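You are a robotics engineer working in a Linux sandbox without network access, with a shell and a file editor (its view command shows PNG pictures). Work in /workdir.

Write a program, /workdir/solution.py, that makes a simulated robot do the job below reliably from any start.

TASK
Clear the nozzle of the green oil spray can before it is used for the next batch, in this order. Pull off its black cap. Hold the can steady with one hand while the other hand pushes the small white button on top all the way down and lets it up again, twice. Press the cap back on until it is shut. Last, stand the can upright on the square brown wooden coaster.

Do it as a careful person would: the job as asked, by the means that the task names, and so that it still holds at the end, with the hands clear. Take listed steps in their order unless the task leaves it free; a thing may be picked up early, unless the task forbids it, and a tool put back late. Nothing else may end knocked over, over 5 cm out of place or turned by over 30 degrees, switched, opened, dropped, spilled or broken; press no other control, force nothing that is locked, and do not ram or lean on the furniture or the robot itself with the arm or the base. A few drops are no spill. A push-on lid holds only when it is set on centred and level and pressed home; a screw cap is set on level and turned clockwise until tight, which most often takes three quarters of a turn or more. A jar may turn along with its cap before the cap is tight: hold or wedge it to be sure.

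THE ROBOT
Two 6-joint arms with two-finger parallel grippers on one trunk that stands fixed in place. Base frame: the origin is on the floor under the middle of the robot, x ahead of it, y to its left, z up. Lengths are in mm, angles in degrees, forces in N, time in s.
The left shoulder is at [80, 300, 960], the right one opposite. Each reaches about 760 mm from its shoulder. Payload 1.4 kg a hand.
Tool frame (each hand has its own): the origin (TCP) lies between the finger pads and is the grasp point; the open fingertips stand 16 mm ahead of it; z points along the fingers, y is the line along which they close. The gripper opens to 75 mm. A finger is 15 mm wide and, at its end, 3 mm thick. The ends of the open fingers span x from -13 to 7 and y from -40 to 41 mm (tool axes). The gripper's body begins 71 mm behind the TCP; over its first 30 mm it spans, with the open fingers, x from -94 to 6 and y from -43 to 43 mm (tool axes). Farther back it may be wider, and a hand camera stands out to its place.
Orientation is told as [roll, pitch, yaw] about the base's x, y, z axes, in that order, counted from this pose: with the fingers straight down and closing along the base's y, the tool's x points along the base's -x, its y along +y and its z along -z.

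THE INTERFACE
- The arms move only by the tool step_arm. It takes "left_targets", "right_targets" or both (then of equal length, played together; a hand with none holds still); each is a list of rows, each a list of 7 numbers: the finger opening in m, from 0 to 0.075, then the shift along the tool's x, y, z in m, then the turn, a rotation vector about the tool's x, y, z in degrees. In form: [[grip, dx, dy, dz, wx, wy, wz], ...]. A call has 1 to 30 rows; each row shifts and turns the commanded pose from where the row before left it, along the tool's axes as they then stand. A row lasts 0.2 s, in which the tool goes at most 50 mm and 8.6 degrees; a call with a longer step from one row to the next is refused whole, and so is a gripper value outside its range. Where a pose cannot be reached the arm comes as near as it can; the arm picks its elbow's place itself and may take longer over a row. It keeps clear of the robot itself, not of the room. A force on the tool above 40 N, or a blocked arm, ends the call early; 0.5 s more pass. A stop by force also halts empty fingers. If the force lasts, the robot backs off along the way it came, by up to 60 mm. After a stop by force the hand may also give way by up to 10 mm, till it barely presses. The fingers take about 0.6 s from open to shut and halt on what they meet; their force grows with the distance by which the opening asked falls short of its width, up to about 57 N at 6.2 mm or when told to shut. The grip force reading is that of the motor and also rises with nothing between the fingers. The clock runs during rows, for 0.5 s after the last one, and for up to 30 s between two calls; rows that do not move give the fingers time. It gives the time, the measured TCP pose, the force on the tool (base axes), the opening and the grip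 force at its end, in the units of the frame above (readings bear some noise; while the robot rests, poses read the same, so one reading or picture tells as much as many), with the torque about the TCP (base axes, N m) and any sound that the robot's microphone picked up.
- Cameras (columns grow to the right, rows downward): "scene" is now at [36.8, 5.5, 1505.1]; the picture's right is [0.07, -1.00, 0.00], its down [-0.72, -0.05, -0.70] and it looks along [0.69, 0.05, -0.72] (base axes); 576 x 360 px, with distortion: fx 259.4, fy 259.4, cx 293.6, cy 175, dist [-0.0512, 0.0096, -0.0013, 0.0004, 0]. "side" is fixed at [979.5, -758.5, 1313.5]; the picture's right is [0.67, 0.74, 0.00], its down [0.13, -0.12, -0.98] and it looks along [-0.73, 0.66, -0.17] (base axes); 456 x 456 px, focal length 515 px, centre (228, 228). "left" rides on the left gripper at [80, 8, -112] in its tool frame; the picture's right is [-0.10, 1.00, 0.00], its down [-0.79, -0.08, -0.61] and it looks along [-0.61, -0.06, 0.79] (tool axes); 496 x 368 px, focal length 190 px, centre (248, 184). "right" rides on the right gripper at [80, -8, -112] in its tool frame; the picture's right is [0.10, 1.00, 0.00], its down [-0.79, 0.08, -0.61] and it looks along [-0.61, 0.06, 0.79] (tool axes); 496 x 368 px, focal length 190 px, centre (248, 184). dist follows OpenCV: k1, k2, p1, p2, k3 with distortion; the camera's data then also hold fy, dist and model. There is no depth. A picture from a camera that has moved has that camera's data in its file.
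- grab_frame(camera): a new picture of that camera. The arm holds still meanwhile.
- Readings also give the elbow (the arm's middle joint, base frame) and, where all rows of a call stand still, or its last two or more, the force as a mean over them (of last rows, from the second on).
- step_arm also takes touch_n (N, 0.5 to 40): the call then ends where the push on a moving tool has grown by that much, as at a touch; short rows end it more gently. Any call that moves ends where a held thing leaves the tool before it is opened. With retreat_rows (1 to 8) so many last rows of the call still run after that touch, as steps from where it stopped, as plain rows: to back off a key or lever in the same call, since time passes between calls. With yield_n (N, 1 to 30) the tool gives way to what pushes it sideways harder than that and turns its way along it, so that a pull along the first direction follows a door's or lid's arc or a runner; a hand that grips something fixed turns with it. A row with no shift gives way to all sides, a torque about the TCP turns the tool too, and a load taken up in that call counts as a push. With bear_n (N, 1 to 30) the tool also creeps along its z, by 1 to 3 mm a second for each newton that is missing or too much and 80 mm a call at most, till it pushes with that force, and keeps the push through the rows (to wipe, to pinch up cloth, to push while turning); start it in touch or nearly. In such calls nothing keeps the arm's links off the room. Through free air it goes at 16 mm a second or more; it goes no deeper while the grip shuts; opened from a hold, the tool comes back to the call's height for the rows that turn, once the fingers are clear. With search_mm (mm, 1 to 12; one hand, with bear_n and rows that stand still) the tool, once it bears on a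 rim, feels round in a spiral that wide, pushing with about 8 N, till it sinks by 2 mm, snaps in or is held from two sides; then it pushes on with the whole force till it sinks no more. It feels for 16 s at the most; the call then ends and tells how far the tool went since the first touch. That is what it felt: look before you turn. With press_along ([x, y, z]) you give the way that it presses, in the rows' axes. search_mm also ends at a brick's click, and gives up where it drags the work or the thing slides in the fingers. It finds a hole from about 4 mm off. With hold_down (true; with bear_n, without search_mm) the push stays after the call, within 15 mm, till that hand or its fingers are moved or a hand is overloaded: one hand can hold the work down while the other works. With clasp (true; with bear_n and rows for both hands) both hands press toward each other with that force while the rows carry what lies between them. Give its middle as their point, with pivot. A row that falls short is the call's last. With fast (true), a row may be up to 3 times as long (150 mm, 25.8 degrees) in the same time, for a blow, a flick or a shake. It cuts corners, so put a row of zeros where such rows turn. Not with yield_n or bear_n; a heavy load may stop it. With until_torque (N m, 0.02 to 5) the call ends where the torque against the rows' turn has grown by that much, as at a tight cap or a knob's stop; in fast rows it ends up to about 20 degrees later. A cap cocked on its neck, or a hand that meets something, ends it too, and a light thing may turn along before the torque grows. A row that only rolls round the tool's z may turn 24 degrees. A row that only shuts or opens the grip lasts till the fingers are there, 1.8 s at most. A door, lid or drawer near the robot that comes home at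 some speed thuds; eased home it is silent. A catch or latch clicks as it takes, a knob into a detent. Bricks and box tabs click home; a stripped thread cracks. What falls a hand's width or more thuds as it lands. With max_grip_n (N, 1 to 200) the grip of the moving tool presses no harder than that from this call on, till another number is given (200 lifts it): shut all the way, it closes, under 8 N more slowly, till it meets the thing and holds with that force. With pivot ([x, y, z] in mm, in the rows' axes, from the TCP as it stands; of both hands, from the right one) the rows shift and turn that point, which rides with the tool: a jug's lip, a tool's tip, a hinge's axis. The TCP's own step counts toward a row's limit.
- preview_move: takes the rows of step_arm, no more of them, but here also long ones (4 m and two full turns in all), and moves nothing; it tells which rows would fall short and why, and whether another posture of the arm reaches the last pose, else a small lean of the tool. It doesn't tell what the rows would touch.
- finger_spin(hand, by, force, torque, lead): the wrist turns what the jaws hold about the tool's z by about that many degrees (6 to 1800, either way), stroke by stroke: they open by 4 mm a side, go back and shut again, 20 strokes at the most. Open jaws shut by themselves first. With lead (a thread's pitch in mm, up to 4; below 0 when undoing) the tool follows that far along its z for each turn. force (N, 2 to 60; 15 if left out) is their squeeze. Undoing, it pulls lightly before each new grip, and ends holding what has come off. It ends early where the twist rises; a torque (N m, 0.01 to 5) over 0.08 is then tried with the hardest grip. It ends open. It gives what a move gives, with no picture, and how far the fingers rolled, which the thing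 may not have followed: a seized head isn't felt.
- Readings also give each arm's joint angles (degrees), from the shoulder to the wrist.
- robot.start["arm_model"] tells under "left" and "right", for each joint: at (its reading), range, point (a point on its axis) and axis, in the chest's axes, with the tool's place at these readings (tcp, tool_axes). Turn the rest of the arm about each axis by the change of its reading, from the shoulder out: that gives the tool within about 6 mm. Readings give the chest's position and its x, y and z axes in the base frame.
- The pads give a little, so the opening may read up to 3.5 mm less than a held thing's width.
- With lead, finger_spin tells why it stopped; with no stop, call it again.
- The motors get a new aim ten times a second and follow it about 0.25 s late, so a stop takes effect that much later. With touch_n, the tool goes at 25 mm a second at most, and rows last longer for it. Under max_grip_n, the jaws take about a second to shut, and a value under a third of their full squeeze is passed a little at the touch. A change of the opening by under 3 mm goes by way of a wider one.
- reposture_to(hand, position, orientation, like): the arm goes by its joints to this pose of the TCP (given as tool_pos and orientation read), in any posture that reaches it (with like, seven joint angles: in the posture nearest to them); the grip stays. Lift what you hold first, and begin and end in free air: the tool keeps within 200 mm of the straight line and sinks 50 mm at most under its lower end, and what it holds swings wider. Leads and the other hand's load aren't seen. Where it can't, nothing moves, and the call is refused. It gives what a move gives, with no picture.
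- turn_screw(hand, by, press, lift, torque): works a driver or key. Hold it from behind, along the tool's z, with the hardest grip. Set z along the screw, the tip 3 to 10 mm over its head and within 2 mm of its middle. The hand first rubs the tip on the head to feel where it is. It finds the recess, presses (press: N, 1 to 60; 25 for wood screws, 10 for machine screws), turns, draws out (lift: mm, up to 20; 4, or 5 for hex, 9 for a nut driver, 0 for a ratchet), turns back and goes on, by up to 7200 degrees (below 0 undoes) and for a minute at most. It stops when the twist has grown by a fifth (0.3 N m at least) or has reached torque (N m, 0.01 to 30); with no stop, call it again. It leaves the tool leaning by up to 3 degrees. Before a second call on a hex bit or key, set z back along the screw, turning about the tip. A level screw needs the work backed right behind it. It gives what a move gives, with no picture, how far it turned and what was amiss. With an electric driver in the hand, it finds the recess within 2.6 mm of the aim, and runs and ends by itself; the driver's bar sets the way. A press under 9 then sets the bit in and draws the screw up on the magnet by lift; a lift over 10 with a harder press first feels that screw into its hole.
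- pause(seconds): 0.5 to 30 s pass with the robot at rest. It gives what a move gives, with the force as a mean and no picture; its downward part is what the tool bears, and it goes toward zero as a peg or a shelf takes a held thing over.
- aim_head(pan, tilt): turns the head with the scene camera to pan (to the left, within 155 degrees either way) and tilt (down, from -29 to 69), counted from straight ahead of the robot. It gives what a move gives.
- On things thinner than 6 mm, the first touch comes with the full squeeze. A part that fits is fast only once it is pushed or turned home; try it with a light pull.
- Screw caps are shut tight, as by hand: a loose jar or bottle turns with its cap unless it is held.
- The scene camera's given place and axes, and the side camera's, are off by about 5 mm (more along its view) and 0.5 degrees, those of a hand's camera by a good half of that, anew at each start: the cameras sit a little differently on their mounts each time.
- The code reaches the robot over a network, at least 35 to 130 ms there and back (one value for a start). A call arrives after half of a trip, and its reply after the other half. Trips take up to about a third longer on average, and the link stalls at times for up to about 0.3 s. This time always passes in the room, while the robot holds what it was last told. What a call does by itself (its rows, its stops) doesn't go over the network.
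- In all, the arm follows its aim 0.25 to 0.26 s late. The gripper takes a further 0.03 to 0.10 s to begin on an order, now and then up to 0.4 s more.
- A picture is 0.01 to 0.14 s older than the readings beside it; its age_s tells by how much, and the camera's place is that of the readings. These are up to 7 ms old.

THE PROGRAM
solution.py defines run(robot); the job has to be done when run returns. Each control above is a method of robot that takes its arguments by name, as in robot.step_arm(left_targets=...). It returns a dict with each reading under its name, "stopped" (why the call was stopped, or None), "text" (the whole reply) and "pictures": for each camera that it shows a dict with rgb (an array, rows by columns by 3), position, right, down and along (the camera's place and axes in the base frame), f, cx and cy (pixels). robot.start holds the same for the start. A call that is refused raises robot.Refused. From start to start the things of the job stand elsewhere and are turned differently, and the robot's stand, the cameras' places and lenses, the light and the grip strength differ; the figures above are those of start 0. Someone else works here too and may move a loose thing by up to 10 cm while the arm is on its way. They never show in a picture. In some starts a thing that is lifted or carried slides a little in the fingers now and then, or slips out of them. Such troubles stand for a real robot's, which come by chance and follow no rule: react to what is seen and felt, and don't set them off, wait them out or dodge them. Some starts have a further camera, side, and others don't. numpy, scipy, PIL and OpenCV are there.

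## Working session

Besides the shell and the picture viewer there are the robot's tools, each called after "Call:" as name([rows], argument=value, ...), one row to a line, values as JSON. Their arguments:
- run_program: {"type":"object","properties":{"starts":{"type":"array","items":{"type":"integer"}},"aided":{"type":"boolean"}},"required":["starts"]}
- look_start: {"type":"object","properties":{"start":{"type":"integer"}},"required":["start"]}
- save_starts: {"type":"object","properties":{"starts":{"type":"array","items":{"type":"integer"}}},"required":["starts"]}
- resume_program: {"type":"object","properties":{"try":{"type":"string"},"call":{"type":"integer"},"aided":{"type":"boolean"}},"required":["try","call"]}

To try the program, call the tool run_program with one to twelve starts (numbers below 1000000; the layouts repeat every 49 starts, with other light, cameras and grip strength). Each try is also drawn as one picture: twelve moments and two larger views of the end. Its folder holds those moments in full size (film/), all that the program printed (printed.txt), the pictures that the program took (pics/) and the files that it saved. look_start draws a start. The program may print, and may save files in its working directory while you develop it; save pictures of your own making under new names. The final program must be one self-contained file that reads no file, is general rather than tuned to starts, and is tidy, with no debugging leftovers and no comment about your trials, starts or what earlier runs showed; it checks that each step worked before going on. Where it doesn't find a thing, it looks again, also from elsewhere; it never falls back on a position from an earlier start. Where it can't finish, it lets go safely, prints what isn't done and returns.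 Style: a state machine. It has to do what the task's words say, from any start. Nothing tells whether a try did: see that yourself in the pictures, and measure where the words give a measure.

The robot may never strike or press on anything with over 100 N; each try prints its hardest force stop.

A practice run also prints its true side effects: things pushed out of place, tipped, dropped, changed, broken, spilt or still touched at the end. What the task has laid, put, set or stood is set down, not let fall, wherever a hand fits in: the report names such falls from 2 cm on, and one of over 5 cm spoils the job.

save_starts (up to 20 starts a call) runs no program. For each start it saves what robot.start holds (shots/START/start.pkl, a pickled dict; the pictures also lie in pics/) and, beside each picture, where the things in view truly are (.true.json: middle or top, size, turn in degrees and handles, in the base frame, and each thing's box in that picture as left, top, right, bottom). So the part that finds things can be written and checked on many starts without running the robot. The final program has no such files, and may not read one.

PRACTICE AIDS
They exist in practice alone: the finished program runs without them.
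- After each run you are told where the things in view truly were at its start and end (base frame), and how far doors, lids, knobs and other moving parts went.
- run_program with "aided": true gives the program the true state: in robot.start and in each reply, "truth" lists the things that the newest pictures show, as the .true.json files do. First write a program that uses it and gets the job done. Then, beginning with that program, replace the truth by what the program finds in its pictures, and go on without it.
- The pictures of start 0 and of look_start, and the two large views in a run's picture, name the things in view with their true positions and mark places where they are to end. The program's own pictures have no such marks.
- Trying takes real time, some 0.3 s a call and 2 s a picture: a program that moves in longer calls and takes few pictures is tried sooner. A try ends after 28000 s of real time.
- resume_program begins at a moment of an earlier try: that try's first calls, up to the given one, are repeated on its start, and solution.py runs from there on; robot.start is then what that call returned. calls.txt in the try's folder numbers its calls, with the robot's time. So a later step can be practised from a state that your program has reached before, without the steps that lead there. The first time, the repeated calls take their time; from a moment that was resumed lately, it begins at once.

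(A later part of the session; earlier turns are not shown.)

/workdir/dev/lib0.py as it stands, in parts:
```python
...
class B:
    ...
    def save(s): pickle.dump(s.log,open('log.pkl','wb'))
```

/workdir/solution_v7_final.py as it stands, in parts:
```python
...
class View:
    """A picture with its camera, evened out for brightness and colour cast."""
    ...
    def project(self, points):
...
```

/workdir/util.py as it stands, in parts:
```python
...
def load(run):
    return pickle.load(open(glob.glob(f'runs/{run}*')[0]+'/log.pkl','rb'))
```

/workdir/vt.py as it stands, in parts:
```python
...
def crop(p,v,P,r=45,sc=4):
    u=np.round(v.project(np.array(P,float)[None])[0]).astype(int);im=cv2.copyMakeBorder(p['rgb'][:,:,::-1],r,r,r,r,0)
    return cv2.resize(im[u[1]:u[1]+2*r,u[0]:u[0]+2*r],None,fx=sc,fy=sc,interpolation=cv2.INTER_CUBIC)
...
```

```bash
cd /workdir && python -c "
from PIL import Image, ImageDraw
import glob,json,numpy as np
exec(open('solution.py').read())
ends={584:(477,-40),585:(402,-215),586:(661,-216),587:(572,-213),588:(511,-203),589:(557,-104),590:(516,-221),591:(566,-175),592:(483,-43),593:(657,-71),594:(579,-290),595:(421,-268)}
W=Image.new('RGB',(6*300,2*380))
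for i,(s,xy) in enumerate(ends.items()):
    f=sorted(glob.glob(f'runs/067_start{s}/pics/*_scene.png'))[-1]
    p=json.load(open(f[:-4]+'.json'));p['rgb']=np.array(Image.open(f).convert('RGB'))
    u=View(p).project(np.array([*xy,1040.]))
    im=Image.fromarray(p['rgb']).crop((int(u[0])-45,int(u[1])-57,int(u[0])+45,int(u[1])+57)).resize((300,380),Image.BICUBIC)
    ImageDraw.Draw(im).text((4,4),str(s),fill='yellow');W.paste(im,(300*(i%6),380*(i//6)))
W.save('/tmp/ends.png')"; rm -rf __pycache__; cmp solution.py solution_v7_final.py && echo same
```

```text
same
```

View /tmp/ends.png

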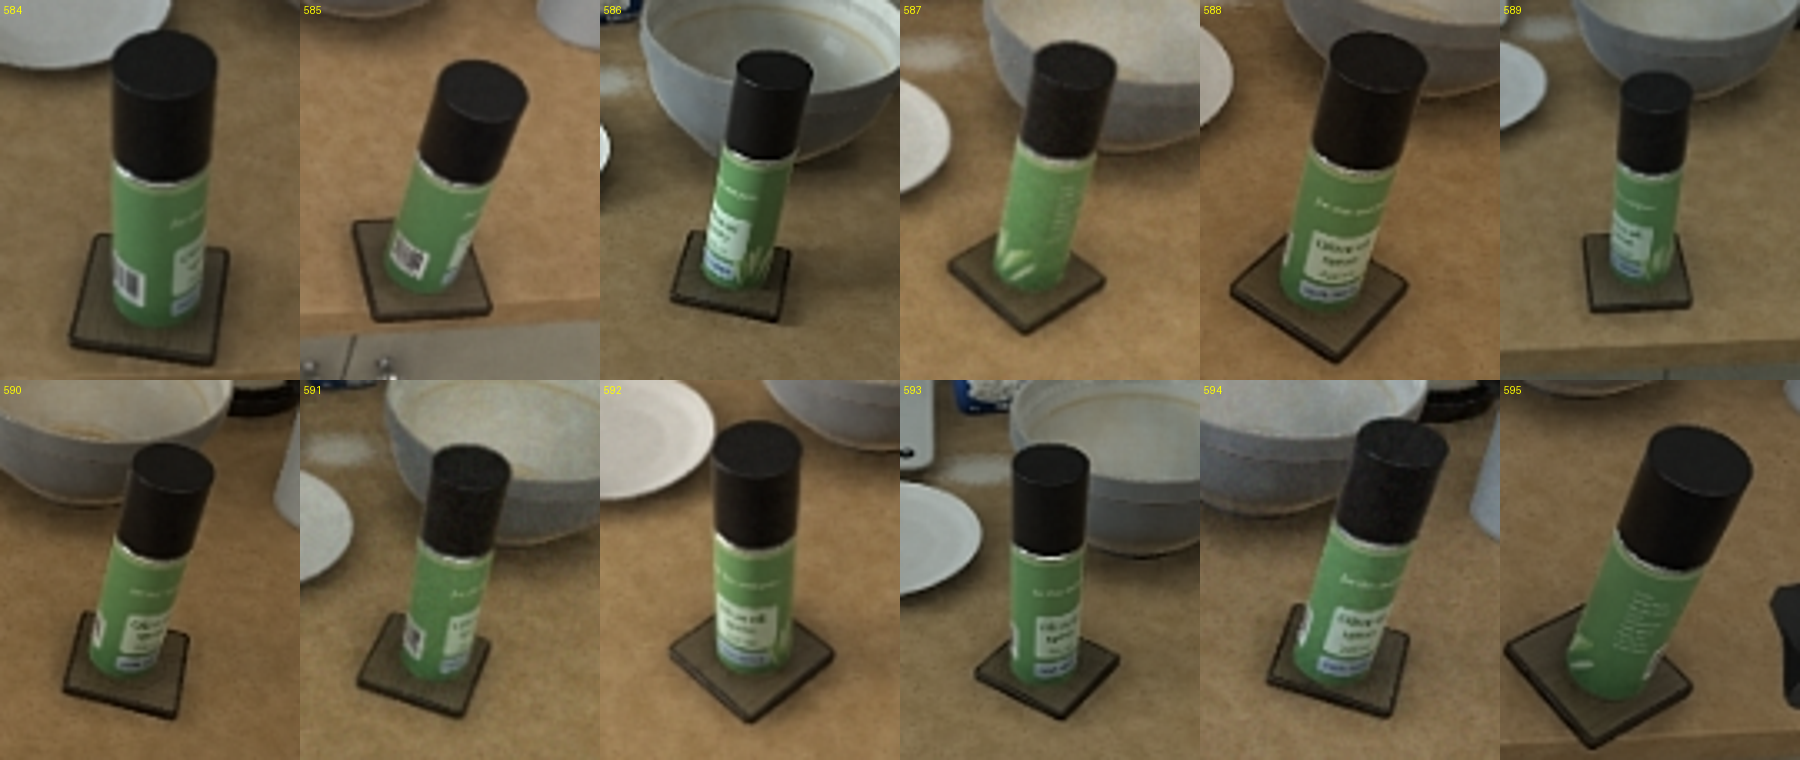

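View /workdir/runs/067_start594/film.png

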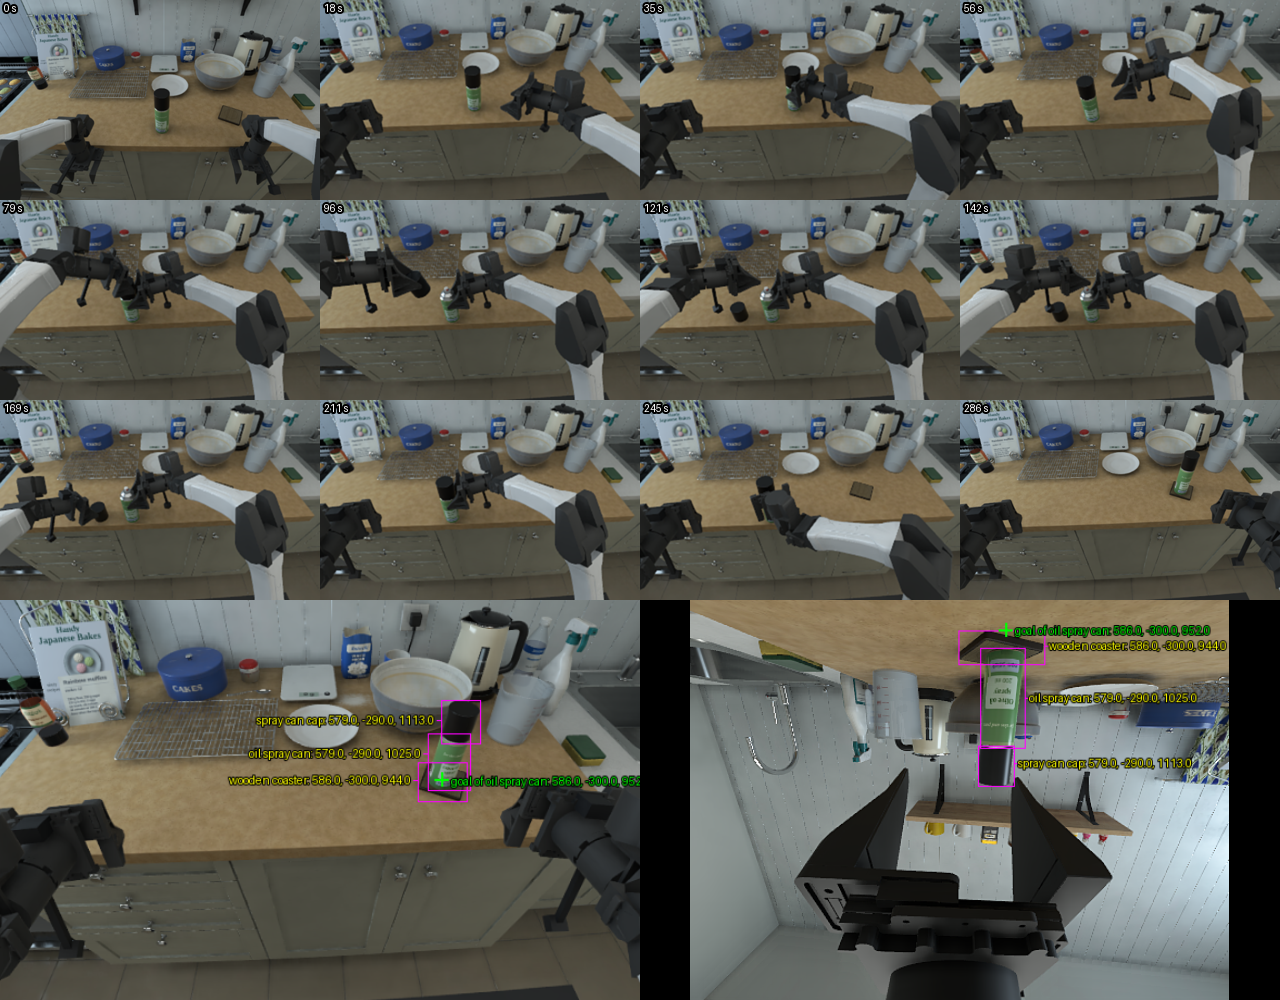

